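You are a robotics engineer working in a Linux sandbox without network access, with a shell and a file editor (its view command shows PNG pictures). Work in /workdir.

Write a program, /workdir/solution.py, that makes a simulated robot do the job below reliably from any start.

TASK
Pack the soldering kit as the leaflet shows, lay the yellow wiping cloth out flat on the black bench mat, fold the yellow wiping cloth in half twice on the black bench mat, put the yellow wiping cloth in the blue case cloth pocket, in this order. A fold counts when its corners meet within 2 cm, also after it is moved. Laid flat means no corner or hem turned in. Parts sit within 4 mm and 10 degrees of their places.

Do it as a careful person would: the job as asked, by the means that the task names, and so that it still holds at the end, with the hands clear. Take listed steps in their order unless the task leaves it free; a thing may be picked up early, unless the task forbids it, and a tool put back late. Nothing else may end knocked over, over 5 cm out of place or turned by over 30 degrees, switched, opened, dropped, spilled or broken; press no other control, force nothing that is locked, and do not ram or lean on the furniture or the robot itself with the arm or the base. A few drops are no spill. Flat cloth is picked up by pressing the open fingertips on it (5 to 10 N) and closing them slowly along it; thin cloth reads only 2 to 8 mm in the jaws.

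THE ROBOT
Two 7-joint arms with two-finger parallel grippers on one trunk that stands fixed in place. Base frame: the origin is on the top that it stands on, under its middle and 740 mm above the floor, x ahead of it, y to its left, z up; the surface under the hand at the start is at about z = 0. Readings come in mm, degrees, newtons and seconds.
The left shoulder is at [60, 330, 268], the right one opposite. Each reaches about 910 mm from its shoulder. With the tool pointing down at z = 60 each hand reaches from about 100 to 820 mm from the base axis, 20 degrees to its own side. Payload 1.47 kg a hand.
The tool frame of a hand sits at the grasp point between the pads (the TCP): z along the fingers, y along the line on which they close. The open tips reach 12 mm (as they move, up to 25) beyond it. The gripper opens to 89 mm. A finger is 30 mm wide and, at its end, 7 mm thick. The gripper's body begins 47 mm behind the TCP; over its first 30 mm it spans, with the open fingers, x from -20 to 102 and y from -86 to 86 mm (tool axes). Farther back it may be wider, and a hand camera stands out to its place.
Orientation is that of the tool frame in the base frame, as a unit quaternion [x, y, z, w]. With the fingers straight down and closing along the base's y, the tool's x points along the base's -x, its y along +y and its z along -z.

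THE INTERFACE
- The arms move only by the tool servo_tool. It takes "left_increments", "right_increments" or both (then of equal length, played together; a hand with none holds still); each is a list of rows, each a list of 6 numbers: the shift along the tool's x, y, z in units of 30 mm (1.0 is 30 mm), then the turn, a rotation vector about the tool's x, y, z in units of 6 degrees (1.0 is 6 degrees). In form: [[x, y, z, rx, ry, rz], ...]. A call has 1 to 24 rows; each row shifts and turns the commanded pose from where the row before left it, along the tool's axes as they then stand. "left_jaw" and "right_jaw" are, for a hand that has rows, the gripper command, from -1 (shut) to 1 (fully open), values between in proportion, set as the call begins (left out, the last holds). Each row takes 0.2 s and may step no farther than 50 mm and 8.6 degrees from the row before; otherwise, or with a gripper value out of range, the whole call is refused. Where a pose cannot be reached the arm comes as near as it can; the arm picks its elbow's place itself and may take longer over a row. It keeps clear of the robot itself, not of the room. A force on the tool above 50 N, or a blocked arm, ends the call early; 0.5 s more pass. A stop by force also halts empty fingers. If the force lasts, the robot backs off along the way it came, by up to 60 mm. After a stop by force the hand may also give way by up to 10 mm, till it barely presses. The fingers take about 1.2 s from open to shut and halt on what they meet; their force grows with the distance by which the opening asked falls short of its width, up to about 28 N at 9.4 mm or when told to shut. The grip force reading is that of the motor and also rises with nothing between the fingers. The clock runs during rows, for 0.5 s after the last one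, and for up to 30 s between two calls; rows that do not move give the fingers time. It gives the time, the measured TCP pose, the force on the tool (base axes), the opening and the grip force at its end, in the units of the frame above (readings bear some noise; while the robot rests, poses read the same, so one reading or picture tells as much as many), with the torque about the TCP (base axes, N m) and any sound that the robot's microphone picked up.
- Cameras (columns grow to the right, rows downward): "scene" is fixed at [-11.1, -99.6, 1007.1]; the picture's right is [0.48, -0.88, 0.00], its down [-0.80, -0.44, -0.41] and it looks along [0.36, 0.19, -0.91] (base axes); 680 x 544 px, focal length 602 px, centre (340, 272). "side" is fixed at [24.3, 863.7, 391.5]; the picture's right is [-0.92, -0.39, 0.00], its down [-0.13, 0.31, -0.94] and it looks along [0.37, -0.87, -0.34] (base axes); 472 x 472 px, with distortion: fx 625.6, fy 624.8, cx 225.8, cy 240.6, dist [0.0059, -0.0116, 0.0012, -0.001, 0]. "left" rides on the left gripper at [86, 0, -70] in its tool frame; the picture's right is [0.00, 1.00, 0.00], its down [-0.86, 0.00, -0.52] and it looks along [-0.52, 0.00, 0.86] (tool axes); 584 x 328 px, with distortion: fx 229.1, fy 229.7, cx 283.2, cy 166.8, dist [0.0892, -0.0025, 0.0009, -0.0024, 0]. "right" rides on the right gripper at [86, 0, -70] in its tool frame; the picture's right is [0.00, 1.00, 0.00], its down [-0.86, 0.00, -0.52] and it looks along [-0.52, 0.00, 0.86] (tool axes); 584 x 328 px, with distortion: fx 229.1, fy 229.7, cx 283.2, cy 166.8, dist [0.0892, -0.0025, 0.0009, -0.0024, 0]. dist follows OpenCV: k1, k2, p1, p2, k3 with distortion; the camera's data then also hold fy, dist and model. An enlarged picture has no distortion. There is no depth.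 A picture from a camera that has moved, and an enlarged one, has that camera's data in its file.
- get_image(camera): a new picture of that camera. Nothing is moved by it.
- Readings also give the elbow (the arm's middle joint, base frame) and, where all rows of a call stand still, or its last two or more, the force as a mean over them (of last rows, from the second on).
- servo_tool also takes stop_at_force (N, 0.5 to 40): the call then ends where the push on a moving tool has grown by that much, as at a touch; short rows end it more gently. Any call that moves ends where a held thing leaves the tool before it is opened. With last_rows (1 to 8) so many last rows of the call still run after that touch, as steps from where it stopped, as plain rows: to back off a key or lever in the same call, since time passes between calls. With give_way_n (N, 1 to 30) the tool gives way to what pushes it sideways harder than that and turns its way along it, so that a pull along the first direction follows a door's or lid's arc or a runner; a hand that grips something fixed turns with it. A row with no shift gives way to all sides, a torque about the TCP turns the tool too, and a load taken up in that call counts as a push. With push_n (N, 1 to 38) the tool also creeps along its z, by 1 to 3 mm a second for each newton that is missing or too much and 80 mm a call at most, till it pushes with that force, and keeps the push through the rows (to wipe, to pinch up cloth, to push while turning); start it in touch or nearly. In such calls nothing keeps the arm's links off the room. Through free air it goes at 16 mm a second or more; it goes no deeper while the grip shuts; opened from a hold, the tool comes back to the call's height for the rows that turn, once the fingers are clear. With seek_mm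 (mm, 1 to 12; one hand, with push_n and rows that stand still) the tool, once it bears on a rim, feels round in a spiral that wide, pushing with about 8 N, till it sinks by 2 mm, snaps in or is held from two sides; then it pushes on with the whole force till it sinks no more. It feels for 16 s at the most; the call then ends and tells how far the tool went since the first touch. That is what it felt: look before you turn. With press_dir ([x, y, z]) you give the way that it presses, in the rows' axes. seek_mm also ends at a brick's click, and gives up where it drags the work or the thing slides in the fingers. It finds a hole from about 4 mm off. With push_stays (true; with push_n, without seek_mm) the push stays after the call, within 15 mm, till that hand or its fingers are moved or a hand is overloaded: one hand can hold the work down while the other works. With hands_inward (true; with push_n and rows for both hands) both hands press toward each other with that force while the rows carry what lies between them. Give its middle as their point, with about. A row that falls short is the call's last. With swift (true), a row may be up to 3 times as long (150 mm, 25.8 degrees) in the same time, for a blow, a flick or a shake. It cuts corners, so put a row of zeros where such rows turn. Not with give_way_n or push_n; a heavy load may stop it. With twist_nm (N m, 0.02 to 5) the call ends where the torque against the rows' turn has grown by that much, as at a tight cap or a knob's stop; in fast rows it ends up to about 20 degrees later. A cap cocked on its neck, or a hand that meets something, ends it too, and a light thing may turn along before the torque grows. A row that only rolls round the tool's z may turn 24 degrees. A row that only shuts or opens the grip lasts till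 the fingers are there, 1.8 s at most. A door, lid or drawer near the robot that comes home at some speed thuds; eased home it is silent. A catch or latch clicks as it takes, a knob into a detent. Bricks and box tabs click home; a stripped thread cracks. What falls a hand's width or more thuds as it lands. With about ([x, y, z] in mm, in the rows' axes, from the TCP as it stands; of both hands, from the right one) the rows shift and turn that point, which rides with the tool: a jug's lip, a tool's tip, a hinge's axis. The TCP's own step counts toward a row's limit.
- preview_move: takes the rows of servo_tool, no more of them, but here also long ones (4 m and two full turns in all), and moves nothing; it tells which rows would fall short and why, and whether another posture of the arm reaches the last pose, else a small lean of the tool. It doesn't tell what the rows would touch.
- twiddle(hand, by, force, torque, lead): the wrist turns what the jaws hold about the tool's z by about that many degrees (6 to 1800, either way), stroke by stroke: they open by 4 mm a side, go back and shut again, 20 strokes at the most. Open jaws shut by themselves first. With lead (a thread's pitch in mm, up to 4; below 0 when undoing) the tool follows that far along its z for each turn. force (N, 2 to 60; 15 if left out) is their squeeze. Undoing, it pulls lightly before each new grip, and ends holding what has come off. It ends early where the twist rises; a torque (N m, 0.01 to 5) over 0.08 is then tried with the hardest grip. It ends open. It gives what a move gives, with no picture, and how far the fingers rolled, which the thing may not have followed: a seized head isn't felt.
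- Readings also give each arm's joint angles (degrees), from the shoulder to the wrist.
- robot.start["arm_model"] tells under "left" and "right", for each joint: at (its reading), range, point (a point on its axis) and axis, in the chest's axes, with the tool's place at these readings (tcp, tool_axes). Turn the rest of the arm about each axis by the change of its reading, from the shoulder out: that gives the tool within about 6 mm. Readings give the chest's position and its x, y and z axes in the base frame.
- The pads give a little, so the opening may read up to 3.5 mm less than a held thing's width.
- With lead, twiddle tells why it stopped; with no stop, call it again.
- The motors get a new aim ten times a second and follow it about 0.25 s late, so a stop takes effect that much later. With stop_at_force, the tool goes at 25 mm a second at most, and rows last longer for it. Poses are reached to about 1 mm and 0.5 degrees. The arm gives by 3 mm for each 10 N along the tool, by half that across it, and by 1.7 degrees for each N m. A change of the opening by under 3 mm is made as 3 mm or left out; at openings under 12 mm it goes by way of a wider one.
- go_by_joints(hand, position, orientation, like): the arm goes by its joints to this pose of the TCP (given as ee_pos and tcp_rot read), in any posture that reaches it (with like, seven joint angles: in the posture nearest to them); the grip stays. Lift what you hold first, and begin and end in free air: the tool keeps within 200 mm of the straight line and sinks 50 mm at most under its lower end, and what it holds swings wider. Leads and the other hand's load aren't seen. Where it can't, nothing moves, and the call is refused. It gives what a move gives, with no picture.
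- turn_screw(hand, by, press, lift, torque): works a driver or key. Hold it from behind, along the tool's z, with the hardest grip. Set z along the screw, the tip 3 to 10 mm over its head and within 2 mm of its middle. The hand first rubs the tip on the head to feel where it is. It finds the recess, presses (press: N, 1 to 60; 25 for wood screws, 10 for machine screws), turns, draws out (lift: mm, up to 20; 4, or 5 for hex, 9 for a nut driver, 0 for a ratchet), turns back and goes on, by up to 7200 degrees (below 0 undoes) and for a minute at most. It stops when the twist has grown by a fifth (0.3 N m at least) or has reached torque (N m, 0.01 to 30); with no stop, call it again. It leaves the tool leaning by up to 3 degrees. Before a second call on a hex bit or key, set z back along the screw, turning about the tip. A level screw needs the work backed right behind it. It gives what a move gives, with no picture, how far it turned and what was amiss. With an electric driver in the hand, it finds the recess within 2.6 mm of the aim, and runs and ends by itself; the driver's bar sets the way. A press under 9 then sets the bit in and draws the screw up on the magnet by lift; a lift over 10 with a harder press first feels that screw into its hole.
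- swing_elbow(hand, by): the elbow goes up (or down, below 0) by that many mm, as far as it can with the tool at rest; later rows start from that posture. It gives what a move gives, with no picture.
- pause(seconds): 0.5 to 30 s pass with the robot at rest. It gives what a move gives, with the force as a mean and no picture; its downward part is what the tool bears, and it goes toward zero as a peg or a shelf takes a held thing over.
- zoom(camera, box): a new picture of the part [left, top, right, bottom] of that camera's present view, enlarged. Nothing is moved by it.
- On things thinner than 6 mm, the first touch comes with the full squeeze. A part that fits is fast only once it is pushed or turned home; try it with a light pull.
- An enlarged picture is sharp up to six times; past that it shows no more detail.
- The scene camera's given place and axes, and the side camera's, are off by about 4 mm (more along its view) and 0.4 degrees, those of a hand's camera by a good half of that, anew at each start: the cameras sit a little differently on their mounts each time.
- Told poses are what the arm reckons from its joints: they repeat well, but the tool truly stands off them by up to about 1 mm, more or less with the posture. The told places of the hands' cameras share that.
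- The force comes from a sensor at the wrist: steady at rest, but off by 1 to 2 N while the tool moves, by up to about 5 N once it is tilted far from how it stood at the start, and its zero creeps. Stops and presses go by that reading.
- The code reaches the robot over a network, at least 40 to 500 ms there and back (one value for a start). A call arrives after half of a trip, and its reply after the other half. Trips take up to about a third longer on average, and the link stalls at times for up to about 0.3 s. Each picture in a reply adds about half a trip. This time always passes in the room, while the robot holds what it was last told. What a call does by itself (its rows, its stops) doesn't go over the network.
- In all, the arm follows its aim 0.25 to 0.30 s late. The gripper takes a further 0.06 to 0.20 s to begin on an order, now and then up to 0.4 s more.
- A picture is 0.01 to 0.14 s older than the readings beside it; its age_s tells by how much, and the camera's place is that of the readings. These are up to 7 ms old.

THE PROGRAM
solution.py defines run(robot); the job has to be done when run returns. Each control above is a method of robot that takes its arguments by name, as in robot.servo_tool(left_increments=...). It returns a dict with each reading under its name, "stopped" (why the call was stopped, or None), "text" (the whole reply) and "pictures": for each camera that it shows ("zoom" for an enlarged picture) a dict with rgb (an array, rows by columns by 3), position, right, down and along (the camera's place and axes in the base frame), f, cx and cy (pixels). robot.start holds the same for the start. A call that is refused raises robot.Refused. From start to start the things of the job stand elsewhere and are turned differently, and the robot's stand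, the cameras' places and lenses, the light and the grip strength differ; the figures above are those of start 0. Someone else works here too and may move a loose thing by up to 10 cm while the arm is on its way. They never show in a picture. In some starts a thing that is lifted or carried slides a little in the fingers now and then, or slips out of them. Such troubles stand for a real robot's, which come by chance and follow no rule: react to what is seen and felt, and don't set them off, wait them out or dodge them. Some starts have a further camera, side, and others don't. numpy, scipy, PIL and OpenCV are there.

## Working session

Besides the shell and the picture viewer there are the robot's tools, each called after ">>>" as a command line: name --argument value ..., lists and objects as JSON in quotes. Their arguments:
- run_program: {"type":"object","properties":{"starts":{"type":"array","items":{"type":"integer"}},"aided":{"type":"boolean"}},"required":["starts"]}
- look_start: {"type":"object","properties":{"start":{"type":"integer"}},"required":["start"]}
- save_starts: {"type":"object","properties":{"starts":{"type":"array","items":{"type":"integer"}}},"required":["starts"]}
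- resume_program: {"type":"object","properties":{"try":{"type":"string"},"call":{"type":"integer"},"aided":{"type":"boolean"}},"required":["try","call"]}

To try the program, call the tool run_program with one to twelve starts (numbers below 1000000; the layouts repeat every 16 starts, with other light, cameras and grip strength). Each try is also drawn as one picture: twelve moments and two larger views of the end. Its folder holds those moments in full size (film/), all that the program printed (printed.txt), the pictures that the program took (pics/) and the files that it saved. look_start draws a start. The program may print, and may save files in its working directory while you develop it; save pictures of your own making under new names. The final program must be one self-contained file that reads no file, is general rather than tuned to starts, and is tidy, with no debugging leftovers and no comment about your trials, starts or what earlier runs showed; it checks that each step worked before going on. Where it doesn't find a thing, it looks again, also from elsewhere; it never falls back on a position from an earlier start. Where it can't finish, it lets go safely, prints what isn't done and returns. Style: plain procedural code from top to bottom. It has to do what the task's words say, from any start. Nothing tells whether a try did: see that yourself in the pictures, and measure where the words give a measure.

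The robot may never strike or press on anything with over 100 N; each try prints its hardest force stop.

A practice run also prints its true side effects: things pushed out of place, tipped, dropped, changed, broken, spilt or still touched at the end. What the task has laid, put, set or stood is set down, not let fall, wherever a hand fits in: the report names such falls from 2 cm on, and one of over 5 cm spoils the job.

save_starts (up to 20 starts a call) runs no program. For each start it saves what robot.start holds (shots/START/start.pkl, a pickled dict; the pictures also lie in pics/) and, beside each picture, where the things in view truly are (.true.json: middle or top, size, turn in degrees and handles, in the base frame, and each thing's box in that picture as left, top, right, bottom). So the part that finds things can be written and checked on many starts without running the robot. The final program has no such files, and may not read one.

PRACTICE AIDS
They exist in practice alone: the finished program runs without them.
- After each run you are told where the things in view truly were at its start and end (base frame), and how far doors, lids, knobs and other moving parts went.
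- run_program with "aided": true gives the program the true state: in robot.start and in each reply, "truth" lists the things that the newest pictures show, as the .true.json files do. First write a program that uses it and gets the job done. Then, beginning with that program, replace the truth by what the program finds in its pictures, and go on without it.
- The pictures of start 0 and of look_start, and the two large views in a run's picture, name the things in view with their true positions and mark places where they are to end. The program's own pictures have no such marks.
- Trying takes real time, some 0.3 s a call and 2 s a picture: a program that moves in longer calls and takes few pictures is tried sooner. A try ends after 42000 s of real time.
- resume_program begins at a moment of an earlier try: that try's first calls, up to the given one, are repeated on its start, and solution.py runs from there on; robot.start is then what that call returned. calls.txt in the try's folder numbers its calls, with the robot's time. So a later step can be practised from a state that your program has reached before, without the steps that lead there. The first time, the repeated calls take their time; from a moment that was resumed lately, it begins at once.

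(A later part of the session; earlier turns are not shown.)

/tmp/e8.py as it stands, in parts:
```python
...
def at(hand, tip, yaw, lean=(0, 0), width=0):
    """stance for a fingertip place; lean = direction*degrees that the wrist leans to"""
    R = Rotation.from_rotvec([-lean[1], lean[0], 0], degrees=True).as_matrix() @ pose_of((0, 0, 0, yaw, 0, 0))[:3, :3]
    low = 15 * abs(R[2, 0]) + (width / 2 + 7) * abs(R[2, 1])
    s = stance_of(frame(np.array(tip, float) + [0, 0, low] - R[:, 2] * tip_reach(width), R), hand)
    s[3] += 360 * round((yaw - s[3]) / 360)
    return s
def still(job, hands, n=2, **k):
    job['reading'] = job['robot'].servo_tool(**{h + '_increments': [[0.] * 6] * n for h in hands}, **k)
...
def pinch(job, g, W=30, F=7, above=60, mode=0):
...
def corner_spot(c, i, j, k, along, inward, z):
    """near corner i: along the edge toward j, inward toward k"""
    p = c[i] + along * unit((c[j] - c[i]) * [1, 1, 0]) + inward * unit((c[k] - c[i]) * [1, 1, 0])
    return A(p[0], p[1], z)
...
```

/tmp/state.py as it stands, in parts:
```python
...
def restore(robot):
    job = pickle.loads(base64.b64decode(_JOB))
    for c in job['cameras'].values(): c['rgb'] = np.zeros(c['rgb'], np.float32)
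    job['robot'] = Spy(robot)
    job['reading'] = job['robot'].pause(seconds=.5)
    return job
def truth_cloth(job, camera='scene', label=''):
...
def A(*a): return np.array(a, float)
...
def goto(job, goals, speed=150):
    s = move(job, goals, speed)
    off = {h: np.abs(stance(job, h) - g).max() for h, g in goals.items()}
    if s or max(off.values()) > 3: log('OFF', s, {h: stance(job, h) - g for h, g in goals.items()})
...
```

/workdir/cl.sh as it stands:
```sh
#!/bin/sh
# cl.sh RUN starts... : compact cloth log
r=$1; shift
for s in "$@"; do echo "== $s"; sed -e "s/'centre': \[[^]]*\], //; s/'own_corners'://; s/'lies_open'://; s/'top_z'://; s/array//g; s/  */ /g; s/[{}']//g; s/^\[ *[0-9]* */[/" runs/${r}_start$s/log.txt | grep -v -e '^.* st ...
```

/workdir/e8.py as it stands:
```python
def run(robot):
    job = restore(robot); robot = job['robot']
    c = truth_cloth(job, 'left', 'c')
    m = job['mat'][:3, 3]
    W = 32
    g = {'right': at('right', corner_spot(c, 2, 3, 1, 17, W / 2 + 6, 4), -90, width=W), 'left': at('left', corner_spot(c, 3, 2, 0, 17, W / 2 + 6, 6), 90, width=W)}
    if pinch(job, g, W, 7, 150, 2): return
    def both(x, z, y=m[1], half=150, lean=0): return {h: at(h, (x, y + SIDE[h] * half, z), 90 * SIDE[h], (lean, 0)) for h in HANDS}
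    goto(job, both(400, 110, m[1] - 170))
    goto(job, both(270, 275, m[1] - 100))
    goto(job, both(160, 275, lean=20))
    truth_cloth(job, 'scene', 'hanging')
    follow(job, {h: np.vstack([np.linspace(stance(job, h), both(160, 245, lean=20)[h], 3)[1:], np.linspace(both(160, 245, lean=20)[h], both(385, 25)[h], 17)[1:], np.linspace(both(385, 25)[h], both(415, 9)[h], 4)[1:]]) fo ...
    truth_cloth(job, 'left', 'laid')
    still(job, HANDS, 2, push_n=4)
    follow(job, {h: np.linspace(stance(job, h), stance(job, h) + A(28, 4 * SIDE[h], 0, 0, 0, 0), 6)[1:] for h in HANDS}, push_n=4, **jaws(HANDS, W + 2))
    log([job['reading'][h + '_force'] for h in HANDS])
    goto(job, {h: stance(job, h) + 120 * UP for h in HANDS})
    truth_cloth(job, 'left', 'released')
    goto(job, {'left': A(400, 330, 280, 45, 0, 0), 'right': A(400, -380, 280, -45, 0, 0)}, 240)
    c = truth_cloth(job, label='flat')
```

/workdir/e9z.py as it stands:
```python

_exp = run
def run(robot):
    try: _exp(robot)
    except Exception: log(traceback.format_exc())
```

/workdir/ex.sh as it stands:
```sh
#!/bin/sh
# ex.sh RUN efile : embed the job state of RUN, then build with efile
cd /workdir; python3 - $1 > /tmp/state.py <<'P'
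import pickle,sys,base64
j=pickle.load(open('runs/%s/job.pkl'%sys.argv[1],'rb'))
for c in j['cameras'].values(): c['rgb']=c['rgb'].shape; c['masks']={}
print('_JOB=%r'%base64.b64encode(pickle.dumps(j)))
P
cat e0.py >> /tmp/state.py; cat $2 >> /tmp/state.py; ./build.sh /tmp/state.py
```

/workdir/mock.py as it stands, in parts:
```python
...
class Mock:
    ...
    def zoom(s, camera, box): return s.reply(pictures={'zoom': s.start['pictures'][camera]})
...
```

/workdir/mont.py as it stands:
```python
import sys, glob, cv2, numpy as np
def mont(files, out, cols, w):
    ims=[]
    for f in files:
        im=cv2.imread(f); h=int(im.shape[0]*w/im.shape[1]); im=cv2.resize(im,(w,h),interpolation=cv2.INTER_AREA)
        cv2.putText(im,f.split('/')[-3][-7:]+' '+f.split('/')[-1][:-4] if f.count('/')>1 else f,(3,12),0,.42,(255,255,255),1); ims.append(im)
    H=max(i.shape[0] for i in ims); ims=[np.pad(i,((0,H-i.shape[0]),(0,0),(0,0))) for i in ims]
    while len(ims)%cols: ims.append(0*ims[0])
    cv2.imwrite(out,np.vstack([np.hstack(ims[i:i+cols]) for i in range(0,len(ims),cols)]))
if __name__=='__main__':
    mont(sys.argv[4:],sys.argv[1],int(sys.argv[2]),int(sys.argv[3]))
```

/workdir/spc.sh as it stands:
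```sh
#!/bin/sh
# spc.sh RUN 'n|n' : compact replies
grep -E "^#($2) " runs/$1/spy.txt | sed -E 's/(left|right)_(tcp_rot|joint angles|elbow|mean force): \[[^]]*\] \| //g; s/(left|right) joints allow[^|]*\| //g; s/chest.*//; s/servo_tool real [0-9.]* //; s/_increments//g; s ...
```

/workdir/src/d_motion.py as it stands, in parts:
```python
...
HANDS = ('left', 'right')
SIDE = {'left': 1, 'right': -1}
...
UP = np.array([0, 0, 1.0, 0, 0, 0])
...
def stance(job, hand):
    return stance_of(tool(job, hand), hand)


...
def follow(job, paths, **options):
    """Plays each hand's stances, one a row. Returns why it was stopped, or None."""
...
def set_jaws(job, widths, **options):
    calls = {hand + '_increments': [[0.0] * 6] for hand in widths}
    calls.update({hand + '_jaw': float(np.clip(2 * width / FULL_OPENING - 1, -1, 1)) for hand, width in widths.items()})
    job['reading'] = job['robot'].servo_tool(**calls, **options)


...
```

```bash
cd /workdir; cat runs/020_start12/log.txt; ./spc.sh 020_start12 '[0-9]+' | tail -12; echo; cat runs/019_start12/log.txt; ./spc.sh 019_start12 '[0-9]+' | grep push_n | head -14
```

```text
[   7 389.2 #2] c {'centre': [325, -199, 5], 'top_z': 24.0, 'own_corners': [[197, -149, 3], [175, -315, 1], [448, -363, 1], [444, -26, 4]], 'lies_open': 0.79}
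[ 104 400.7 #8] pinch (32, 7, 2) 2.8 [[(2.5, 24.3), (0.0, 19.2)]] [(2.5, 23.9), (0.0, 19.2)] True
#1 pause real 4.9 sim 389.2 {'seconds': 0.5} L[426.9, -22.0, 174.1] | Lforce: [1.1, 1.1, 0.2] | Ltq: [-0.15, 0.16, -0.02] | Lo: 20.0 | Lgf: 0.0 | R[400.8, -379.9, 300.2] | Rforce: [0.4, -0.7, -0.1] | Rtq: [0.09, 0.05, 0.02] | Ro: 48.0 | Rgf: 0.0 | 
#2 get_image real 1.7 sim 389.2 {'camera': 'left'} 
#3 sim 390.9 {'right': 1, 'left': 1, 'Rjaw': -0.2808988764044944, 'Ljaw': -0.2808988764044944} L[426.9, -22.0, 174.1] | Lforce: [1.1, 1.1, 0.1] | Ltq: [-0.15, 0.15, -0.02] | Lo: 32.0 | Lgf: 0.1 | R[400.8, -379.9, 300.1] | Rforce: [0.1, -0.6, -0.1] | Rtq: [0.08, 0.01, 0.01] | Ro: 32.0 | Rgf: 0.0 | 
#4 sim 392.7 {'right': 5, 'left': 5} L[424.5, -53.1, 180.5] | Lforce: [1.0, 1.3, 0.2] | Ltq: [-0.17, 0.15, -0.01] | Lo: 32.0 | Lgf: 0.0 | R[426.2, -342.6, 178.2] | Rforce: [0.5, -0.3, -0.5] | Rtq: [0.03, 0.07, 0.02] | Ro: 32.0 | Rgf: 0.1 | 
#5 sim 395.2 {'right': 8, 'left': 8} L[424.3, -53.1, 30.5] | Lforce: [1.0, 1.3, 0.3] | Ltq: [-0.18, 0.14, 0.0] | Lo: 32.0 | Lgf: 0.1 | R[426.7, -341.6, 28.3] | Rforce: [0.5, -0.1, -0.2] | Rtq: [-0.01, 0.07, 0.01] | Ro: 32.0 | Rgf: 0.0 | 
#6 sim 396.8 {'right': 4, 'left': 4, 'push_n': 7} L[425.1, -52.8, 27.7] | Lforce: [-1.9, 3.8, 8.4] | Ltq: [-0.03, 0.24, -0.01] | Lo: 32.8 | Lgf: 0.6 | R[428.9, -341.1, 26.4] | Rforce: [-1.1, -0.3, 8.0] | Rtq: [-0.04, 0.16, 0.01] | Ro: 32.5 | Rgf: 1.0 | 
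#7 sim 399.6 {'right': 2, 'left': 2, 'push_n': 7, 'Rjaw': -1.0, 'Ljaw': -1.0} L[426.1, -54.0, 27.5] | Lforce: [0.4, 1.9, 6.9] | Ltq: [-0.05, 0.15, -0.01] | Lo: 0.0 | Lgf: 19.2 | R[428.8, -340.8, 26.4] | Rforce: [-0.1, -0.6, 7.1] | Rtq: [0.06, 0.06, 0.03] | Ro: 2.5 | Rgf: 24.3 | 
#8 sim 400.7 {'right': 2, 'left': 2} L[424.3, -52.6, 37.1] | Lforce: [0.9, 1.0, 0.1] | Ltq: [-0.13, 0.12, -0.02] | Lo: 0.0 | Lgf: 19.2 | R[426.8, -341.2, 37.4] | Rforce: [0.4, -0.3, -0.3] | Rtq: [0.04, 0.06, 0.03] | Ro: 2.5 | Rgf: 23.9 | 

[ 121 389.2 #2] c {'centre': [325, -199, 5], 'top_z': 24.0, 'own_corners': [[197, -149, 3], [175, -315, 1], [448, -363, 1], [444, -26, 4]], 'lies_open': 0.79}
[ 121 389.2 #2] (17, 5)
[ 238 402.9 #8] pinch (34, 7, 0) 6.6 [[(2.0, 24.0)]] [(1.5, 24.5)] False
[ 241 402.9 #9] up {'centre': [329, -192, 6], 'top_z': 26.0, 'own_corners': [[201, -144, 3], [184, -314, 1], [459, -349, 1], [443, -39, 11]], 'lies_open': 0.75}
[ 300 409.0 #14] released {'centre': [329, -192, 6], 'top_z': 25.0, 'own_corners': [[201, -144, 3], [184, -314, 1], [459, -349, 1], [439, -31, 4]], 'lies_open': 0.76}
[ 300 409.0 #14] (17, 12)
[ 396 421.0 #20] pinch (34, 7, 0) 6.0 [[(6.8, 12.1)]] [(2.8, 3.2)] False
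[ 399 421.0 #21] up {'centre': [329, -192, 6], 'top_z': 31.0, 'own_corners': [[201, -143, 3], [184, -314, 1], [460, -348, 1], [423, -30, 5]], 'lies_open': 0.75}
[ 442 427.2 #26] released {'centre': [328, -192, 6], 'top_z': 25.0, 'own_corners': [[201, -143, 3], [184, -314, 1], [460, -348, 1], [428, -30, 3]], 'lies_open': 0.76}
[ 442 427.2 #26] (25, 5)
[ 525 439.9 #32] pinch (34, 7, 0) 5.9 [[(2.8, 10.5)]] [(2.5, 10.3)] False
[ 528 439.9 #33] up {'centre': [328, -191, 7], 'top_z': 31.0, 'own_corners': [[201, -143, 3], [185, -315, 1], [462, -345, 1], [426, -31, 10]], 'lies_open': 0.74}
[ 561 446.0 #38] released {'centre': [328, -191, 6], 'top_z': 28.0, 'own_corners': [[201, -143, 3], [185, -315, 1], [462, -345, 1], [433, -32, 4]], 'lies_open': 0.75}
[ 561 446.0 #38] (17, 6)
[ 617 454.7 #44] pinch (40, 7, 0) 1.9 [[(2.5, 23.5)]] [(2.5, 23.2)] False
[ 621 454.7 #45] up {'centre': [330, -188, 8], 'top_z': 39.0, 'own_corners': [[204, -139, 3], [188, -314, 1], [465, -341, 1], [425, -41, 18]], 'lies_open': 0.72}
[ 661 460.8 #50] released {'centre': [329, -188, 7], 'top_z': 32.0, 'own_corners': [[204, -139, 3], [188, -314, 1], [464, -341, 1], [423, -32, 5]], 'lies_open': 0.73}
[ 661 460.8 #50] (17, 8)
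[ 699 469.1 #56] pinch (34, 5, 0) 1.8 [[(2.5, 24.4)]] [(2.5, 23.7)] False
[ 702 469.1 #57] up {'centre': [330, -188, 8], 'top_z': 42.0, 'own_corners': [[205, -139, 3], [188, -314, 1], [464, -341, 1], [407, -30, 15]], 'lies_open': 0.72}
[ 748 475.2 #62] released {'centre': [329, -188, 7], 'top_z': 31.0, 'own_corners': [[205, -138, 3], [188, -314, 1], [464, -341, 1], [411, -31, 6]], 'lies_open': 0.73}
[ 748 475.2 #62] (17, 8)
[ 798 483.7 #68] pinch (34, 10, 0) 1.8 [[(2.8, 24.4)]] [(2.8, 23.9)] False
[ 801 483.7 #69] up {'centre': [331, -185, 8], 'top_z': 42.0, 'own_corners': [[210, -134, 3], [189, -312, 1], [465, -342, 1], [387, -35, 16]], 'lies_open': 0.72}
[ 850 489.8 #74] released {'centre': [331, -185, 7], 'top_z': 31.0, 'own_corners': [[211, -133, 3], [189, -312, 1], [465, -342, 1], [398, -32, 3]], 'lies_open': 0.73}
[ 850 489.8 #74] (17, 10)
[ 934 501.0 #81] pinch (34, 7, 1) 2.9 [[(5.2, 4.4)], [(4.0, 24.2)]] [(4.0, 23.9)] False
[ 938 501.0 #82] up {'centre': [331, -183, 7], 'top_z': 29.0, 'own_corners': [[216, -123, 3], [190, -313, 1], [468, -337, 1], [386, -39, 6]], 'lies_open': 0.72}
[ 991 507.1 #87] released {'centre': [331, -182, 6], 'top_z': 28.0, 'own_corners': [[217, -123, 3], [191, -313, 1], [468, -335, 1], [406, -39, 3]], 'lies_open': 0.74}
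[ 991 507.1 #87] (17, 8)
[1074 517.4 #94] pinch (46, 7, 1) 2.5 [[(7.5, 11.0)], [(4.5, 23.8)]] [(4.0, 24.1)] False
[1078 517.4 #95] up {'centre': [334, -179, 8], 'top_z': 42.0, 'own_corners': [[227, -107, 3], [191, -313, 1], [468, -335, 1], [394, -42, 15]], 'lies_open': 0.73}
[1125 523.7 #100] released {'centre': [332, -178, 6], 'top_z': 31.0, 'own_corners': [[226, -107, 3], [191, -313, 1], [468, -335, 1], [404, -41, 3]], 'lies_open': 0.75}
#6 sim 395.1 {'left': 4, 'push_n': 7} L[424.4, -52.8, 27.3] | Lforce: [-1.9, 4.2, 8.6] | Ltq: [-0.06, 0.2, 0.02] | Lo: 34.8 | Lgf: 2.0 | R[400.9, -379.9, 300.2] | Rforce: [0.3, -0.5, -0.1] | Rtq: [0.06, 0.03, 0.01] | Ro: 48.0 | Rgf: 0.1 | 
#7 sim 401.7 {'left': 2, 'push_n': 7, 'Ljaw': -1.0} L[426.4, -54.1, 27.7] | Lforce: [1.6, 2.6, 8.3] | Ltq: [-0.1, 0.1, 0.01] | Lo: 2.0 | Lgf: 24.0 | R[400.9, -379.9, 300.2] | Rforce: [0.2, -0.5, -0.2] | Rtq: [0.07, 0.03, 0.02] | Ro: 48.0 | Rgf: 0.1 | 
#11 sim 405.4 {'left': 2, 'push_n': 3} L[424.9, -52.6, 29.6] | Lforce: [1.2, 0.9, 1.0] | Ltq: [-0.15, 0.15, -0.02] | Lo: 2.0 | Lgf: 23.8 | R[400.9, -379.9, 300.2] | Rforce: [0.4, -0.6, -0.2] | Rtq: [0.07, 0.05, 0.01] | Ro: 48.0 | Rgf: 0.0 | 
#18 sim 413.8 {'left': 4, 'push_n': 7} L[413.8, -61.3, 27.5] | Lforce: [-1.4, 3.7, 7.9] | Ltq: [-0.01, 0.25, -0.03] | Lo: 34.5 | Lgf: 0.7 | R[400.9, -379.9, 300.2] | Rforce: [0.2, -0.7, -0.1] | Rtq: [0.07, 0.03, 0.02] | Ro: 48.0 | Rgf: 0.1 | 
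#19 sim 419.8 {'left': 2, 'push_n': 7, 'Ljaw': -1.0} L[414.0, -62.2, 28.3] | Lforce: [-0.8, 1.4, 7.2] | Ltq: [-0.19, 0.19, -0.03] | Lo: 6.8 | Lgf: 12.1 | R[400.9, -379.9, 300.2] | Rforce: [0.2, -0.5, 0.0] | Rtq: [0.06, 0.03, 0.02] | Ro: 48.0 | Rgf: 0.1 | 
#23 sim 423.5 {'left': 2, 'push_n': 3} L[414.3, -59.9, 29.3] | Lforce: [0.9, 1.2, 0.4] | Ltq: [-0.16, 0.11, -0.01] | Lo: 2.8 | Lgf: 2.8 | R[400.9, -379.9, 300.2] | Rforce: [0.2, -0.5, -0.1] | Rtq: [0.05, 0.03, 0.02] | Ro: 48.0 | Rgf: 0.1 | 
#30 sim 432.8 {'left': 4, 'push_n': 7} L[411.1, -64.7, 27.3] | Lforce: [-1.3, 4.0, 8.2] | Ltq: [-0.02, 0.34, -0.05] | Lo: 34.5 | Lgf: 2.1 | R[400.9, -379.9, 300.2] | Rforce: [0.4, -0.6, -0.2] | Rtq: [0.07, 0.05, 0.02] | Ro: 48.0 | Rgf: 0.1 | 
#31 sim 438.7 {'left': 2, 'push_n': 7, 'Ljaw': -1.0} L[411.5, -65.9, 27.8] | Lforce: [0.2, 2.4, 5.6] | Ltq: [-0.14, 0.12, 0.01] | Lo: 2.8 | Lgf: 10.5 | R[400.9, -379.9, 300.2] | Rforce: [0.3, -0.5, -0.4] | Rtq: [0.06, 0.03, 0.02] | Ro: 48.0 | Rgf: 0.1 | 
#35 sim 442.5 {'left': 2, 'push_n': 3} L[411.5, -64.2, 29.8] | Lforce: [1.0, 1.5, 1.1] | Ltq: [-0.17, 0.09, -0.01] | Lo: 2.8 | Lgf: 10.4 | R[400.9, -379.9, 300.2] | Rforce: [0.4, -0.5, -0.4] | Rtq: [0.06, 0.05, 0.02] | Ro: 48.0 | Rgf: 0.0 | 
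#42 sim 451.6 {'left': 4, 'push_n': 7} L[412.0, -60.2, 26.8] | Lforce: [-1.3, 3.5, 8.3] | Ltq: [-0.06, 0.34, -0.05] | Lo: 41.2 | Lgf: 1.2 | R[400.9, -379.9, 300.2] | Rforce: [0.2, -0.6, -0.3] | Rtq: [0.07, 0.03, 0.02] | Ro: 48.0 | Rgf: 0.0 | 
#43 sim 453.5 {'left': 2, 'push_n': 7, 'Ljaw': -1.0} L[409.3, -61.6, 27.8] | Lforce: [-3.3, 1.7, 6.7] | Ltq: [-0.11, 0.22, 0.04] | Lo: 2.5 | Lgf: 23.5 | R[400.9, -379.9, 300.2] | Rforce: [0.3, -0.7, -0.3] | Rtq: [0.08, 0.04, 0.02] | Ro: 48.0 | Rgf: 0.1 | 
#47 sim 457.3 {'left': 2, 'push_n': 3} L[411.2, -59.9, 29.3] | Lforce: [0.6, 1.2, 0.7] | Ltq: [-0.15, 0.1, 0.01] | Lo: 2.5 | Lgf: 23.2 | R[400.9, -379.9, 300.2] | Rforce: [0.2, -0.6, -0.2] | Rtq: [0.08, 0.03, 0.02] | Ro: 48.0 | Rgf: 0.2 | 
#54 sim 466.1 {'left': 4, 'push_n': 5} L[403.1, -60.2, 27.8] | Lforce: [-0.3, 2.9, 6.1] | Ltq: [-0.1, 0.28, -0.04] | Lo: 34.5 | Lgf: 0.6 | R[400.9, -379.9, 300.2] | Rforce: [0.2, -0.8, -0.2] | Rtq: [0.1, 0.03, 0.02] | Ro: 48.0 | Rgf: 0.0 | 
#55 sim 467.9 {'left': 2, 'push_n': 5, 'Ljaw': -1.0} L[401.5, -60.8, 27.7] | Lforce: [-1.2, 1.1, 4.6] | Ltq: [-0.17, 0.21, 0.01] | Lo: 2.5 | Lgf: 24.4 | R[400.9, -379.9, 300.2] | Rforce: [0.2, -0.8, -0.1] | Rtq: [0.1, 0.03, 0.02] | Ro: 48.0 | Rgf: 0.0 | 
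```

```bash
cd /workdir; cat e2.py; for s in 0 16 32 48 64 80 96 112; do echo == $s; ./spc.sh 010_start$s '[0-9]+' | grep -E "push_n" | cut -c1-330; done | head -60
```

```text
def cloth_truth(reply):
    for t in reply.get('truth') or []:
        if t['name'] == 'yellow wiping cloth':
            return {k: v for k, v in t.items() if k not in ('box', 'name', 'corners')}

def shot(job, camera, label, box=None):
    r = job['robot'].get_image(camera=camera) if box is None else job['robot'].zoom(camera=camera, box=box)
    print(label, '#%d' % _STATE['n'], cloth_truth(r))

def run(robot):
    robot = Spy(robot)
    job = begin(robot)
    v = (start_number() // 16) % 8
    # yaw, width, offset from the corner (inward x, inward y), steps
    yaw, width, inx, iny, steps = [(-45, 30, 25, 25, 1), (-45, 45, 30, 30, 4), (0, 30, 20, 25, 1), (0, 50, 20, 15, 1),
                                   (-90, 40, 30, 15, 1), (-135, 40, 30, 30, 1), (0, 60, 25, 40, 5), (-135, 40, 10, 10, 3)][v]
    print('variant', yaw, width, inx, iny, steps)
    hand = 'right'
    move(job, {'left': parking('left')}, 220)
    place = np.array([441 - inx, -354 + iny + 2])
    set_jaws(job, {hand: width})
    low = np.r_[place, tip_reach(width) + 6, yaw, 0, 0]
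    move(job, {hand: low + 120 * UP})
    move(job, {hand: low})
    shot(job, hand, 'before')
    zero = [[0.0] * 6]
    job['reading'] = robot.servo_tool(right_increments=zero * 3, push_n=7)
    print('pressed', stance(job, hand), job['reading']['right_force'], opening(job, hand), job['reading']['time'])
    for w in np.linspace(width, 0, steps + 1)[1:]:
        job['reading'] = robot.servo_tool(right_increments=zero * (8 if steps == 1 else 2), push_n=7, right_jaw=float(2 * w / 89 - 1))
        print('closing', w, stance(job, hand), job['reading']['right_force'], opening(job, hand), job['reading']['right_grasp_force'], job['reading']['time'])
    shot(job, hand, 'pinched')
    here = stance(job, hand)
    print(move(job, {hand: here + [0, 0, 50, 0, 0, 0]}, 80), opening(job, hand))
    shot(job, hand, 'lifted')
    print(move(job, {hand: here + [20, -90, 15, 0, 0, 0]}, 80), opening(job, hand), job['reading']['right_force'])
    shot(job, hand, 'dragged')
    move(job, {hand: here + [20, -90, 3, 0, 0, 0]}, 80)
    set_jaws(job, {hand: width})
    move(job, {hand: here + [20, -90, 70, 0, 0, 0]}, 80)
    shot(job, hand, 'released')
    park(job)
    shot(job, 'scene', 'end')
== 0
#6 sim 12.9 {'right': 3, 'push_n': 7} L[330.1, 590.1, 370.1] | Lforce: [-0.2, 0.0, 0.0] | Ltq: [0.0, -0.03, 0.0] | Lo: 88.8 | Lgf: 0.0 | R[418.0, -326.7, 26.6] | Rforce: [-2.0, 0.0, 11.3] | Rtq: [-0.06, 0.08, -0.01] | Ro: 30.4 | Rgf: 0.9 | 
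#7 sim 16.7 {'right': 8, 'push_n': 7, 'Rjaw': -1.0} L[330.1, 590.1, 370.1] | Lforce: [-0.2, 0.0, 0.0] | Ltq: [0.0, -0.04, -0.01] | Lo: 88.8 | Lgf: 0.0 | R[417.3, -326.7, 26.4] | Rforce: [0.0, -0.2, 7.7] | Rtq: [-0.03, 0.03, 0.0] | Ro: 1.9 | Rgf: 27.9 | 
== 16
#6 sim 13.3 {'right': 3, 'push_n': 7} L[330.4, 590.1, 369.8] | Lforce: [-0.1, -0.3, -0.3] | Ltq: [0.04, -0.01, -0.01] | Lo: 88.7 | Lgf: 0.1 | R[412.7, -322.0, 25.6] | Rforce: [-1.4, -1.2, 11.0] | Rtq: [-0.01, 0.01, 0.02] | Ro: 46.1 | Rgf: 2.0 | 
#7 sim 15.3 {'right': 2, 'push_n': 7, 'Rjaw': -0.2415730337078652} L[330.5, 590.1, 369.8] | Lforce: [-0.2, -0.3, 0.0] | Ltq: [0.04, -0.02, -0.01] | Lo: 88.7 | Lgf: 0.1 | R[413.1, -322.1, 27.2] | Rforce: [-0.3, -1.0, 6.9] | Rtq: [0.02, -0.03, -0.01] | Ro: 30.8 | Rgf: 0.0 | 
#8 sim 16.9 {'right': 2, 'push_n': 7, 'Rjaw': -0.4943820224719101} L[330.5, 590.1, 369.9] | Lforce: [-0.1, -0.6, -0.2] | Ltq: [0.07, -0.01, -0.01] | Lo: 88.7 | Lgf: 0.0 | R[412.9, -322.1, 27.6] | Rforce: [0.5, 0.4, 6.3] | Rtq: [0.06, -0.08, 0.0] | Ro: 20.3 | Rgf: 0.2 | 
#9 sim 18.7 {'right': 2, 'push_n': 7, 'Rjaw': -0.747191011235955} L[330.4, 590.1, 369.8] | Lforce: [-0.1, -0.4, 0.0] | Ltq: [0.06, -0.01, -0.01] | Lo: 88.7 | Lgf: 0.1 | R[413.2, -321.7, 27.4] | Rforce: [-1.6, 0.2, 10.9] | Rtq: [0.05, -0.01, 0.0] | Ro: 10.4 | Rgf: 0.1 | 
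#10 sim 25.0 {'right': 2, 'push_n': 7, 'Rjaw': -1.0} L[330.5, 590.1, 369.9] | Lforce: [-0.2, -0.2, -0.3] | Ltq: [0.03, -0.03, 0.0] | Lo: 88.7 | Lgf: 0.1 | R[412.1, -322.2, 26.8] | Rforce: [-0.7, 0.1, 7.0] | Rtq: [0.06, -0.02, 0.0] | Ro: 2.9 | Rgf: 5.2 | 
== 32
#6 sim 12.3 {'right': 3, 'push_n': 7} L[329.4, 589.8, 369.7] | Lforce: [-0.2, -0.2, 0.0] | Ltq: [0.01, -0.02, 0.0] | Lo: 88.8 | Lgf: 0.0 | R[422.6, -327.3, 26.2] | Rforce: [-1.3, 0.1, 6.1] | Rtq: [-0.03, 0.0, 0.0] | Ro: 30.4 | Rgf: 0.2 | 
#7 sim 19.6 {'right': 8, 'push_n': 7, 'Rjaw': -1.0} L[329.4, 589.9, 369.7] | Lforce: [-0.2, -0.1, 0.1] | Ltq: [0.0, -0.02, 0.0] | Lo: 88.8 | Lgf: 0.0 | R[422.7, -327.2, 26.1] | Rforce: [-1.0, 0.6, 6.8] | Rtq: [-0.02, 0.05, 0.01] | Ro: 2.9 | Rgf: 3.9 | 
== 48
#6 sim 10.9 {'right': 3, 'push_n': 7} L[330.4, 590.2, 369.6] | Lforce: [-0.1, 0.3, 0.0] | Ltq: [-0.04, -0.01, -0.01] | Lo: 88.9 | Lgf: 0.1 | R[421.6, -336.0, 23.9] | Rforce: [-1.0, 0.6, 6.6] | Rtq: [0.2, 0.01, 0.03] | Ro: 50.3 | Rgf: 1.3 | 
#7 sim 18.1 {'right': 8, 'push_n': 7, 'Rjaw': -1.0} L[330.4, 590.3, 369.6] | Lforce: [-0.1, 0.3, 0.0] | Ltq: [-0.05, -0.02, -0.01] | Lo: 88.9 | Lgf: 0.1 | R[422.1, -336.4, 26.3] | Rforce: [0.5, 0.3, 5.7] | Rtq: [0.04, 0.0, 0.0] | Ro: 2.7 | Rgf: 7.5 | 
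== 64
#6 sim 14.1 {'right': 3, 'push_n': 7} L[330.1, 590.3, 369.6] | Lforce: [0.2, -0.1, 0.1] | Ltq: [0.0, 0.02, 0.0] | Lo: 88.7 | Lgf: 0.1 | R[413.4, -337.6, 25.6] | Rforce: [-0.8, 0.4, 9.9] | Rtq: [-0.01, 0.12, -0.01] | Ro: 39.4 | Rgf: 0.9 | 
#7 sim 21.2 {'right': 8, 'push_n': 7, 'Rjaw': -1.0} L[330.1, 590.3, 369.6] | Lforce: [0.2, -0.1, 0.0] | Ltq: [0.02, 0.02, 0.01] | Lo: 88.7 | Lgf: 0.0 | R[413.2, -337.6, 26.1] | Rforce: [-0.5, 0.0, 7.1] | Rtq: [0.02, 0.06, 0.01] | Ro: 2.7 | Rgf: 5.7 | 
== 80
#6 sim 14.9 {'right': 3, 'push_n': 7} L[329.7, 590.2, 370.5] | Lforce: [0.1, -0.1, 0.0] | Ltq: [0.02, 0.02, 0.0] | Lo: 88.8 | Lgf: 0.1 | R[412.6, -321.5, 25.3] | Rforce: [-1.3, -0.7, 9.6] | Rtq: [0.0, 0.14, 0.02] | Ro: 40.0 | Rgf: 1.1 | 
#7 sim 18.7 {'right': 8, 'push_n': 7, 'Rjaw': -1.0} L[329.7, 590.2, 370.5] | Lforce: [-0.2, 0.0, 0.0] | Ltq: [0.01, -0.04, -0.01] | Lo: 88.8 | Lgf: 0.1 | R[413.3, -321.6, 26.2] | Rforce: [0.0, 0.5, 6.8] | Rtq: [-0.03, 0.05, 0.0] | Ro: 2.1 | Rgf: 28.3 | 
== 96
#6 sim 10.8 {'right': 3, 'push_n': 7} L[329.6, 589.7, 370.3] | Lforce: [0.2, 0.1, -0.3] | Ltq: [-0.02, 0.03, 0.0] | Lo: 89.0 | Lgf: 0.0 | R[417.0, -311.5, 22.2] | Rforce: [-1.8, 0.1, 10.4] | Rtq: [0.03, 0.04, 0.01] | Ro: 60.8 | Rgf: 2.2 | 
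#7 sim 12.5 {'right': 2, 'push_n': 7, 'Rjaw': 0.0786516853932584} L[329.6, 589.7, 370.3] | Lforce: [0.0, -0.1, -0.2] | Ltq: [0.01, 0.0, 0.0] | Lo: 89.0 | Lgf: 0.0 | R[418.0, -311.0, 24.6] | Rforce: [1.0, 1.1, 6.5] | Rtq: [-0.04, -0.02, 0.02] | Ro: 47.7 | Rgf: 1.2 | 
#8 sim 14.1 {'right': 2, 'push_n': 7, 'Rjaw': -0.1910112359550562} L[329.6, 589.7, 370.3] | Lforce: [0.1, 0.1, -0.2] | Ltq: [-0.01, 0.01, 0.0] | Lo: 89.0 | Lgf: 0.1 | R[417.9, -311.6, 26.2] | Rforce: [1.0, -0.2, 5.4] | Rtq: [0.0, -0.03, 0.01] | Ro: 35.5 | Rgf: 0.6 | 
#9 sim 15.8 {'right': 2, 'push_n': 7, 'Rjaw': -0.4606741573033708} L[329.6, 589.7, 370.3] | Lforce: [-0.2, -0.1, -0.2] | Ltq: [0.01, -0.04, 0.0] | Lo: 89.0 | Lgf: 0.1 | R[418.4, -311.2, 26.7] | Rforce: [1.0, 0.4, 6.1] | Rtq: [-0.11, -0.01, 0.01] | Ro: 22.7 | Rgf: 0.9 | 
#10 sim 17.2 {'right': 2, 'push_n': 7, 'Rjaw': -0.7303370786516854} L[329.6, 589.7, 370.3] | Lforce: [0.1, 0.0, -0.2] | Ltq: [0.0, 0.01, 0.0] | Lo: 89.0 | Lgf: 0.0 | R[417.5, -311.1, 26.6] | Rforce: [0.4, -0.1, 6.4] | Rtq: [-0.03, 0.01, 0.0] | Ro: 10.2 | Rgf: 0.4 | 
#11 sim 23.1 {'right': 2, 'push_n': 7, 'Rjaw': -1.0} L[329.6, 589.7, 370.3] | Lforce: [0.1, -0.2, -0.2] | Ltq: [0.03, 0.01, 0.0] | Lo: 89.0 | Lgf: 0.1 | R[417.3, -311.7, 26.2] | Rforce: [0.0, -0.3, 7.3] | Rtq: [-0.05, 0.03, 0.0] | Ro: 2.9 | Rgf: 5.2 | 
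== 112
#6 sim 15.4 {'right': 3, 'push_n': 7} L[329.7, 589.6, 369.9] | Lforce: [0.1, -0.1, -0.2] | Ltq: [0.02, 0.02, 0.0] | Lo: 88.8 | Lgf: 0.1 | R[432.4, -341.6, 25.5] | Rforce: [-1.3, -0.1, 8.3] | Rtq: [0.15, 0.17, 0.01] | Ro: 40.3 | Rgf: 1.6 | 
#7 sim 17.2 {'right': 2, 'push_n': 7, 'Rjaw': -0.4007490636704121} L[329.7, 589.6, 369.9] | Lforce: [0.2, 0.0, -0.2] | Ltq: [0.0, 0.02, 0.0] | Lo: 88.8 | Lgf: 0.0 | R[432.7, -341.4, 26.5] | Rforce: [-0.6, 0.9, 7.1] | Rtq: [0.08, 0.13, -0.01] | Ro: 26.7 | Rgf: 0.7 | 
#8 sim 19.0 {'right': 2, 'push_n': 7, 'Rjaw': -0.700374531835206} L[329.7, 589.6, 369.9] | Lforce: [0.2, -0.2, -0.2] | Ltq: [0.03, 0.03, 0.0] | Lo: 88.8 | Lgf: 0.0 | R[432.7, -341.4, 26.6] | Rforce: [-1.0, 0.6, 7.5] | Rtq: [0.07, 0.07, 0.0] | Ro: 13.2 | Rgf: 0.8 | 
#9 sim 25.2 {'right': 2, 'push_n': 7, 'Rjaw': -1.0} L[329.7, 589.6, 369.9] | Lforce: [0.2, -0.1, -0.2] | Ltq: [0.02, 0.03, 0.0] | Lo: 88.8 | Lgf: 0.0 | R[432.6, -341.8, 26.2] | Rforce: [-0.7, 0.5, 6.7] | Rtq: [0.04, 0.02, 0.0] | Ro: 2.3 | Rgf: 7.2 | 
```

```bash
cd /workdir; python3 - <<'P'
s=open('e8.py').read()
s=s.replace("W = 32","W = 44").replace("if pinch(job, g, W, 7, 150, 2): return","""failed = pinch(job, g, W, 7, 150, 2)
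    for _ in range(2):
        if failed: failed = pinch(job, {h: g[h] for h in failed}, W, 10, 15, 2)
    if failed: return""")
open('e8.py','w').write(s)
P
cat e1c.py e8.py e9z.py > /tmp/e8.py; ./ex.sh 011_start12 /tmp/e8.py
```

```text
(no output)
```

>>> resume_program --try "018_start12" --call 252 --aided true

```text
start 12: the program ran to its end; ended at 428 s after 22 calls; force stops 0; side effects: none; picture: runs/021_start12/film.png
truly, at the start (base frame, mm): orange gas can middle [455.0, -57.0, 55.0], turned 147.0 degrees; heat gel bottle middle [426.0, 22.0, 40.0], turned 18.0 degrees; red fitting brush middle [281.0, 63.0, 13.0], turned -71.0 degrees; blue fitting brush middle [280.0, 0.0, 13.0], turned -90.0 degrees; small flux tin middle [353.0, -80.0, 18.0], turned 10.0 degrees; green solder reel middle [382.0, 130.0, 23.0], turned -97.0 degrees; red tape spool middle [153.0, -70.0, 14.0], turned 13.0 degrees; brown abrasive block middle [244.0, -71.0, 15.0], turned 41.0 degrees; small olive box middle [214.0, 135.0, 16.0], turned -163.0 degrees; yellow wiping cloth middle [309.0, -221.0, 6.0], its own corners [[175.0, -148.0, 3.0], [168.0, -327.0, 1.0], [441.0, -354.0, 1.0], [446.0, -119.0, 4.0]], 64% lying open; black bench mat top [322.0, 0.0, 2.0], turned 90.0 degrees; blue case cloth pocket top [431.0, 330.0, 4.0], turned 90.0 degrees; yellow pipe tail middle [363.0, -386.0, 49.0], turned 90.0 degrees; blue pipe tail middle [311.0, -386.0, 49.0], turned 90.0 degrees; soldering kit leaflet middle [595.0, -10.0, 133.0], turned -90.0 degrees; red pipe tail middle [259.0, -386.0, 49.0], turned 90.0 degrees
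truly, at the end (base frame, mm): orange gas can middle [314.0, 404.0, 57.0], turned 148.0 degrees; heat gel bottle middle [316.0, 343.0, 42.0], turned 17.0 degrees; red fitting brush middle [315.0, 292.0, 64.0], turned 179.0 degrees; blue fitting brush middle [315.0, 247.0, 64.0], turned 167.0 degrees; small flux tin middle [252.0, 400.0, 20.0], turned 11.0 degrees; green solder reel middle [252.0, 326.0, 25.0], turned -97.0 degrees; red tape spool middle [252.0, 257.0, 16.0], turned 15.0 degrees; brown abrasive block middle [195.0, 379.0, 17.0], turned 90.0 degrees; small olive box middle [196.0, 274.0, 18.0], turned -90.0 degrees; yellow wiping cloth middle [317.0, 1.0, 4.0], its own corners [[183.0, 175.0, 5.0], [176.0, -151.0, 3.0], [406.0, -167.0, 3.0], [410.0, 164.0, 3.0]], 90% lying open; black bench mat top [322.0, 0.0, 2.0], turned 90.0 degrees; blue case cloth pocket top [431.0, 330.0, 4.0], turned 90.0 degrees; yellow pipe tail middle [363.0, -386.0, 49.0], turned 90.0 degrees; blue pipe tail middle [311.0, -386.0, 49.0], turned 90.0 degrees; white pipe liner middle [363.0, -434.0, 17.0], turned 90.0 degrees; red pipe tail middle [259.0, -386.0, 49.0], turned 90.0 degrees
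```

```bash
cd /workdir; ./cl.sh 021 12; ls runs/021_start12/pics
```

```text
== 12
[389.2 #2] c  24.0, [[197, -149, 3], [175, -315, 1], [448, -363, 1], [444, -26, 4]], 0.79
[406.8 #10] pinch (44, 7, 2) 6.0 [[(2.8, 6.9), (2.5, 23.6)], [(7.5, 0.0), (2.5, 23.6)], [(2.5, 17.5), (2.5, 23.9)]] [(2.5, 17.6), (2.5, 24.4)] False
[413.7 #14] hanging  289.0, [[134, 157, 45], [152, -146, 41], [164, -166, 268], [169, 173, 262]], 0.09
[419.1 #16] laid  22.0, [[180, 176, 4], [174, -149, 3], [410, -165, 2], [416, 169, 3]], 0.87
[422.4 #18] [[0.7, 1.2, 0.3], [-0.2, -0.2, 0.1]]
[424.6 #20] released  16.0, [[183, 175, 5], [176, -151, 3], [406, -167, 3], [410, 164, 3]], 0.9
[427.7 #22] flat  16.0, [[183, 175, 5], [176, -151, 3], [406, -167, 3], [410, 164, 3]], 0.9
292_left.json
292_left.png
294_left.json
294_left.png
307_zoom.json
307_zoom.png
309_left.json
309_left.png
313_left.json
313_left.png
315_zoom.json
315_zoom.png
```

```bash
cd /workdir; P=runs/021_start12/pics; python3 mont.py v/m.png 2 680 $P/307_zoom.png $P/309_left.png $P/313_left.png $P/315_zoom.png; ./spc.sh 021_start12 '17|18'; tail -12 runs/021_start12/calls.txt | cut -c1-120
```

```text
#17 sim 420.6 {'left': 2, 'right': 2, 'push_n': 4} L[415.9, 149.3, 35.6] | Lforce: [1.2, -4.6, 3.6] | Ltq: [-0.33, 0.14, -0.01] | Lo: 2.5 | Lgf: 24.1 | R[414.0, -149.4, 32.4] | Rforce: [0.4, 5.0, 4.2] | Rtq: [0.11, 0.12, 0.01] | Ro: 2.8 | Rgf: 18.0 | 
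#18 sim 422.4 {'left': 5, 'right': 5, 'push_n': 4, 'Ljaw': 0.03370786516853941, 'Rjaw': 0.03370786516853941} L[443.9, 156.5, 31.4] | Lforce: [0.7, 1.2, 0.3] | Ltq: [-0.16, 0.09, -0.01] | Lo: 45.5 | Lgf: 0.1 | R[440.7, -157.9, 28.6] | Rforce: [-0.2, -0.2, 0.1] | Rtq: [0.04, 0.02, 0.02] | Ro: 46.0 | Rgf: 0.3 | 
263 408.7 s servo_tool
264 411.5 s servo_tool
265 413.7 s servo_tool
266 414.0 s zoom
267 419.1 s servo_tool
268 419.3 s get_image
269 420.6 s servo_tool
270 422.4 s servo_tool
271 424.6 s servo_tool
272 424.8 s get_image
273 427.7 s servo_tool
274 428.0 s zoom
```

View /workdir/v/m.png

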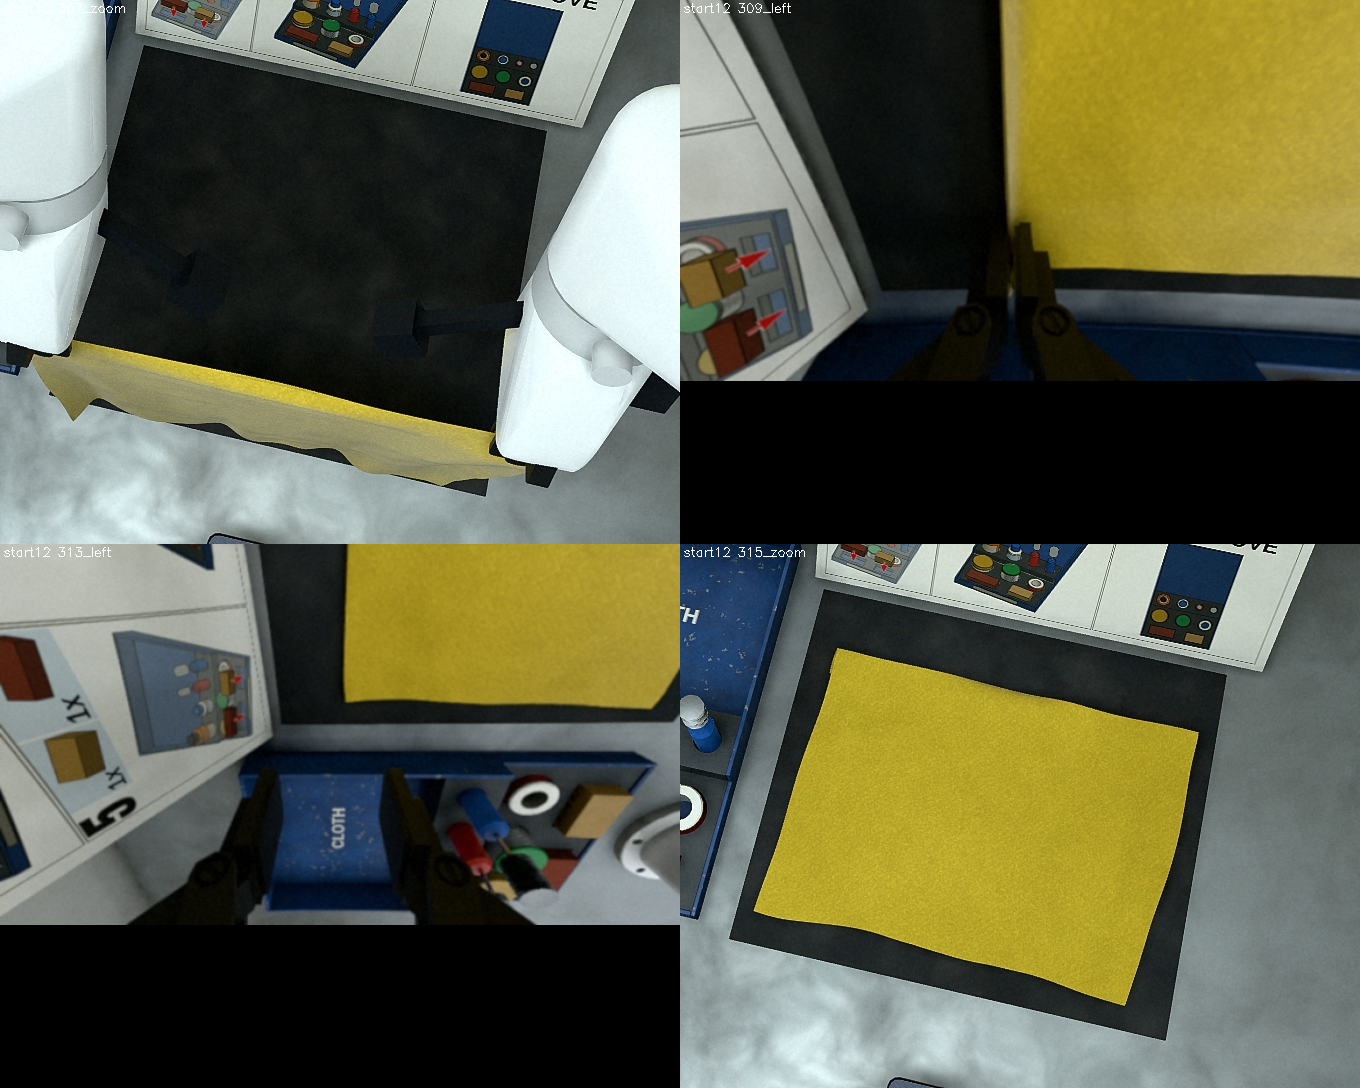

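```bash
cd /workdir; cat > /tmp/x.py <<'P'
def peek(job, hand, box=(190, 130, 390, 300)):
    job['robot'].zoom(camera=hand, box=list(box))
def run(robot):
    job = restore(robot); robot = job['robot']
    m = job['mat'][:3, 3]
    # look along the far hem from low down
    goto(job, {'right': A(410, -230, 200, -90, 0, 0)})
    goto(job, {'right': A(410, -235, 40, -90, 0, 0)})
    truth_cloth(job, 'right', 'hem')
    goto(job, {'right': A(410, -230, 200, -90, 0, 0)})
    c = truth_cloth(job, label='flat')
    # drag the near corners back
    W = 20
    g = {'left': at('left', corner_spot(c, 0, 1, 3, 25, 30, 6), 90, width=W), 'right': at('right', corner_spot(c, 1, 0, 2, 25, 30, 6), -90, width=W)}
    set_jaws(job, {h: W for h in g})
    goto(job, {h: s + 100 * UP for h, s in g.items()}, 220)
    goto(job, g)
    still(job, g, 3, push_n=5)
    follow(job, {h: np.linspace(stance(job, h), stance(job, h) + A(-45, 6 * SIDE[h], 0, 0, 0, 0), 6)[1:] for h in HANDS}, push_n=5)
    goto(job, {h: stance(job, h) + 100 * UP for h in HANDS})
    goto(job, {'left': A(400, 330, 280, 45, 0, 0), 'right': A(410, -300, 200, -90, 0, 0)}, 240)
    c = truth_cloth(job, label='dragged')
    goto(job, {'right': A(410, -235, 40, -90, 0, 0)})
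    truth_cloth(job, 'right', 'hem')
    goto(job, {'right': A(410, -300, 200, -90, 0, 0)})
P
cat e1c.py /tmp/x.py e9z.py > /tmp/e8.py; ./ex.sh 011_start12 /tmp/e8.py
```

```text
(no output)
```

>>> resume_program --try "021_start12" --call 274 --aided true

```text
start 12: the program ran to its end; ended at 456 s after 17 calls; force stops 1, the hardest at 50 N; side effects: none; picture: runs/022_start12/film.png
truly, at the start (base frame, mm): orange gas can middle [455.0, -57.0, 55.0], turned 147.0 degrees; heat gel bottle middle [426.0, 22.0, 40.0], turned 18.0 degrees; red fitting brush middle [281.0, 63.0, 13.0], turned -71.0 degrees; blue fitting brush middle [280.0, 0.0, 13.0], turned -90.0 degrees; small flux tin middle [353.0, -80.0, 18.0], turned 10.0 degrees; green solder reel middle [382.0, 130.0, 23.0], turned -97.0 degrees; red tape spool middle [153.0, -70.0, 14.0], turned 13.0 degrees; brown abrasive block middle [244.0, -71.0, 15.0], turned 41.0 degrees; small olive box middle [214.0, 135.0, 16.0], turned -163.0 degrees; yellow wiping cloth middle [309.0, -221.0, 6.0], its own corners [[175.0, -148.0, 3.0], [168.0, -327.0, 1.0], [441.0, -354.0, 1.0], [446.0, -119.0, 4.0]], 64% lying open; black bench mat top [322.0, 0.0, 2.0], turned 90.0 degrees; blue case cloth pocket top [431.0, 330.0, 4.0], turned 90.0 degrees; yellow pipe tail middle [363.0, -386.0, 49.0], turned 90.0 degrees; blue pipe tail middle [311.0, -386.0, 49.0], turned 90.0 degrees; soldering kit leaflet middle [595.0, -10.0, 133.0], turned -90.0 degrees; red pipe tail middle [259.0, -386.0, 49.0], turned 90.0 degrees
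truly, at the end (base frame, mm): orange gas can middle [314.0, 404.0, 57.0], turned 148.0 degrees; heat gel bottle middle [316.0, 343.0, 42.0], turned 17.0 degrees; red fitting brush middle [315.0, 292.0, 64.0], turned 179.0 degrees; blue fitting brush middle [315.0, 247.0, 64.0], turned 167.0 degrees; small flux tin middle [252.0, 400.0, 20.0], turned 11.0 degrees; green solder reel middle [252.0, 326.0, 25.0], turned -97.0 degrees; red tape spool middle [252.0, 257.0, 16.0], turned 15.0 degrees; brown abrasive block middle [195.0, 379.0, 17.0], turned 90.0 degrees; small olive box middle [196.0, 274.0, 18.0], turned -90.0 degrees; yellow wiping cloth middle [317.0, 1.0, 4.0], its own corners [[183.0, 175.0, 5.0], [176.0, -151.0, 3.0], [406.0, -167.0, 3.0], [410.0, 164.0, 3.0]], 90% lying open; black bench mat top [322.0, 0.0, 2.0], turned 90.0 degrees; blue case cloth pocket top [431.0, 330.0, 4.0], turned 90.0 degrees; yellow pipe tail middle [363.0, -386.0, 49.0], turned 90.0 degrees; blue pipe tail middle [311.0, -386.0, 49.0], turned 90.0 degrees; red pipe tail middle [259.0, -386.0, 49.0], turned 90.0 degrees; white pipe liner middle [363.0, -434.0, 17.0], turned 90.0 degrees
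```

```bash
cd /workdir; ./cl.sh 022 12; P=runs/022_start12/pics; ls $P; python3 mont.py v/m.png 2 680 $P/*_right.png $P/*zoom.png
```

```text
== 12
[434.5 #4] hem  16.0, [[183, 175, 5], [176, -151, 3], [406, -167, 3], [410, 164, 3]], 0.9
[437.2 #6] flat  16.0, [[183, 175, 5], [176, -151, 3], [406, -167, 3], [410, 164, 3]], 0.9
[450.8 #14] dragged  16.0, [[183, 175, 5], [176, -151, 3], [406, -167, 3], [410, 164, 3]], 0.9
[453.5 #16] hem  16.0, [[183, 175, 5], [176, -151, 3], [406, -167, 3], [410, 164, 3]], 0.9
316_zoom.json
316_zoom.png
321_right.json
321_right.png
323_zoom.json
323_zoom.png
331_zoom.json
331_zoom.png
333_right.json
333_right.png
```

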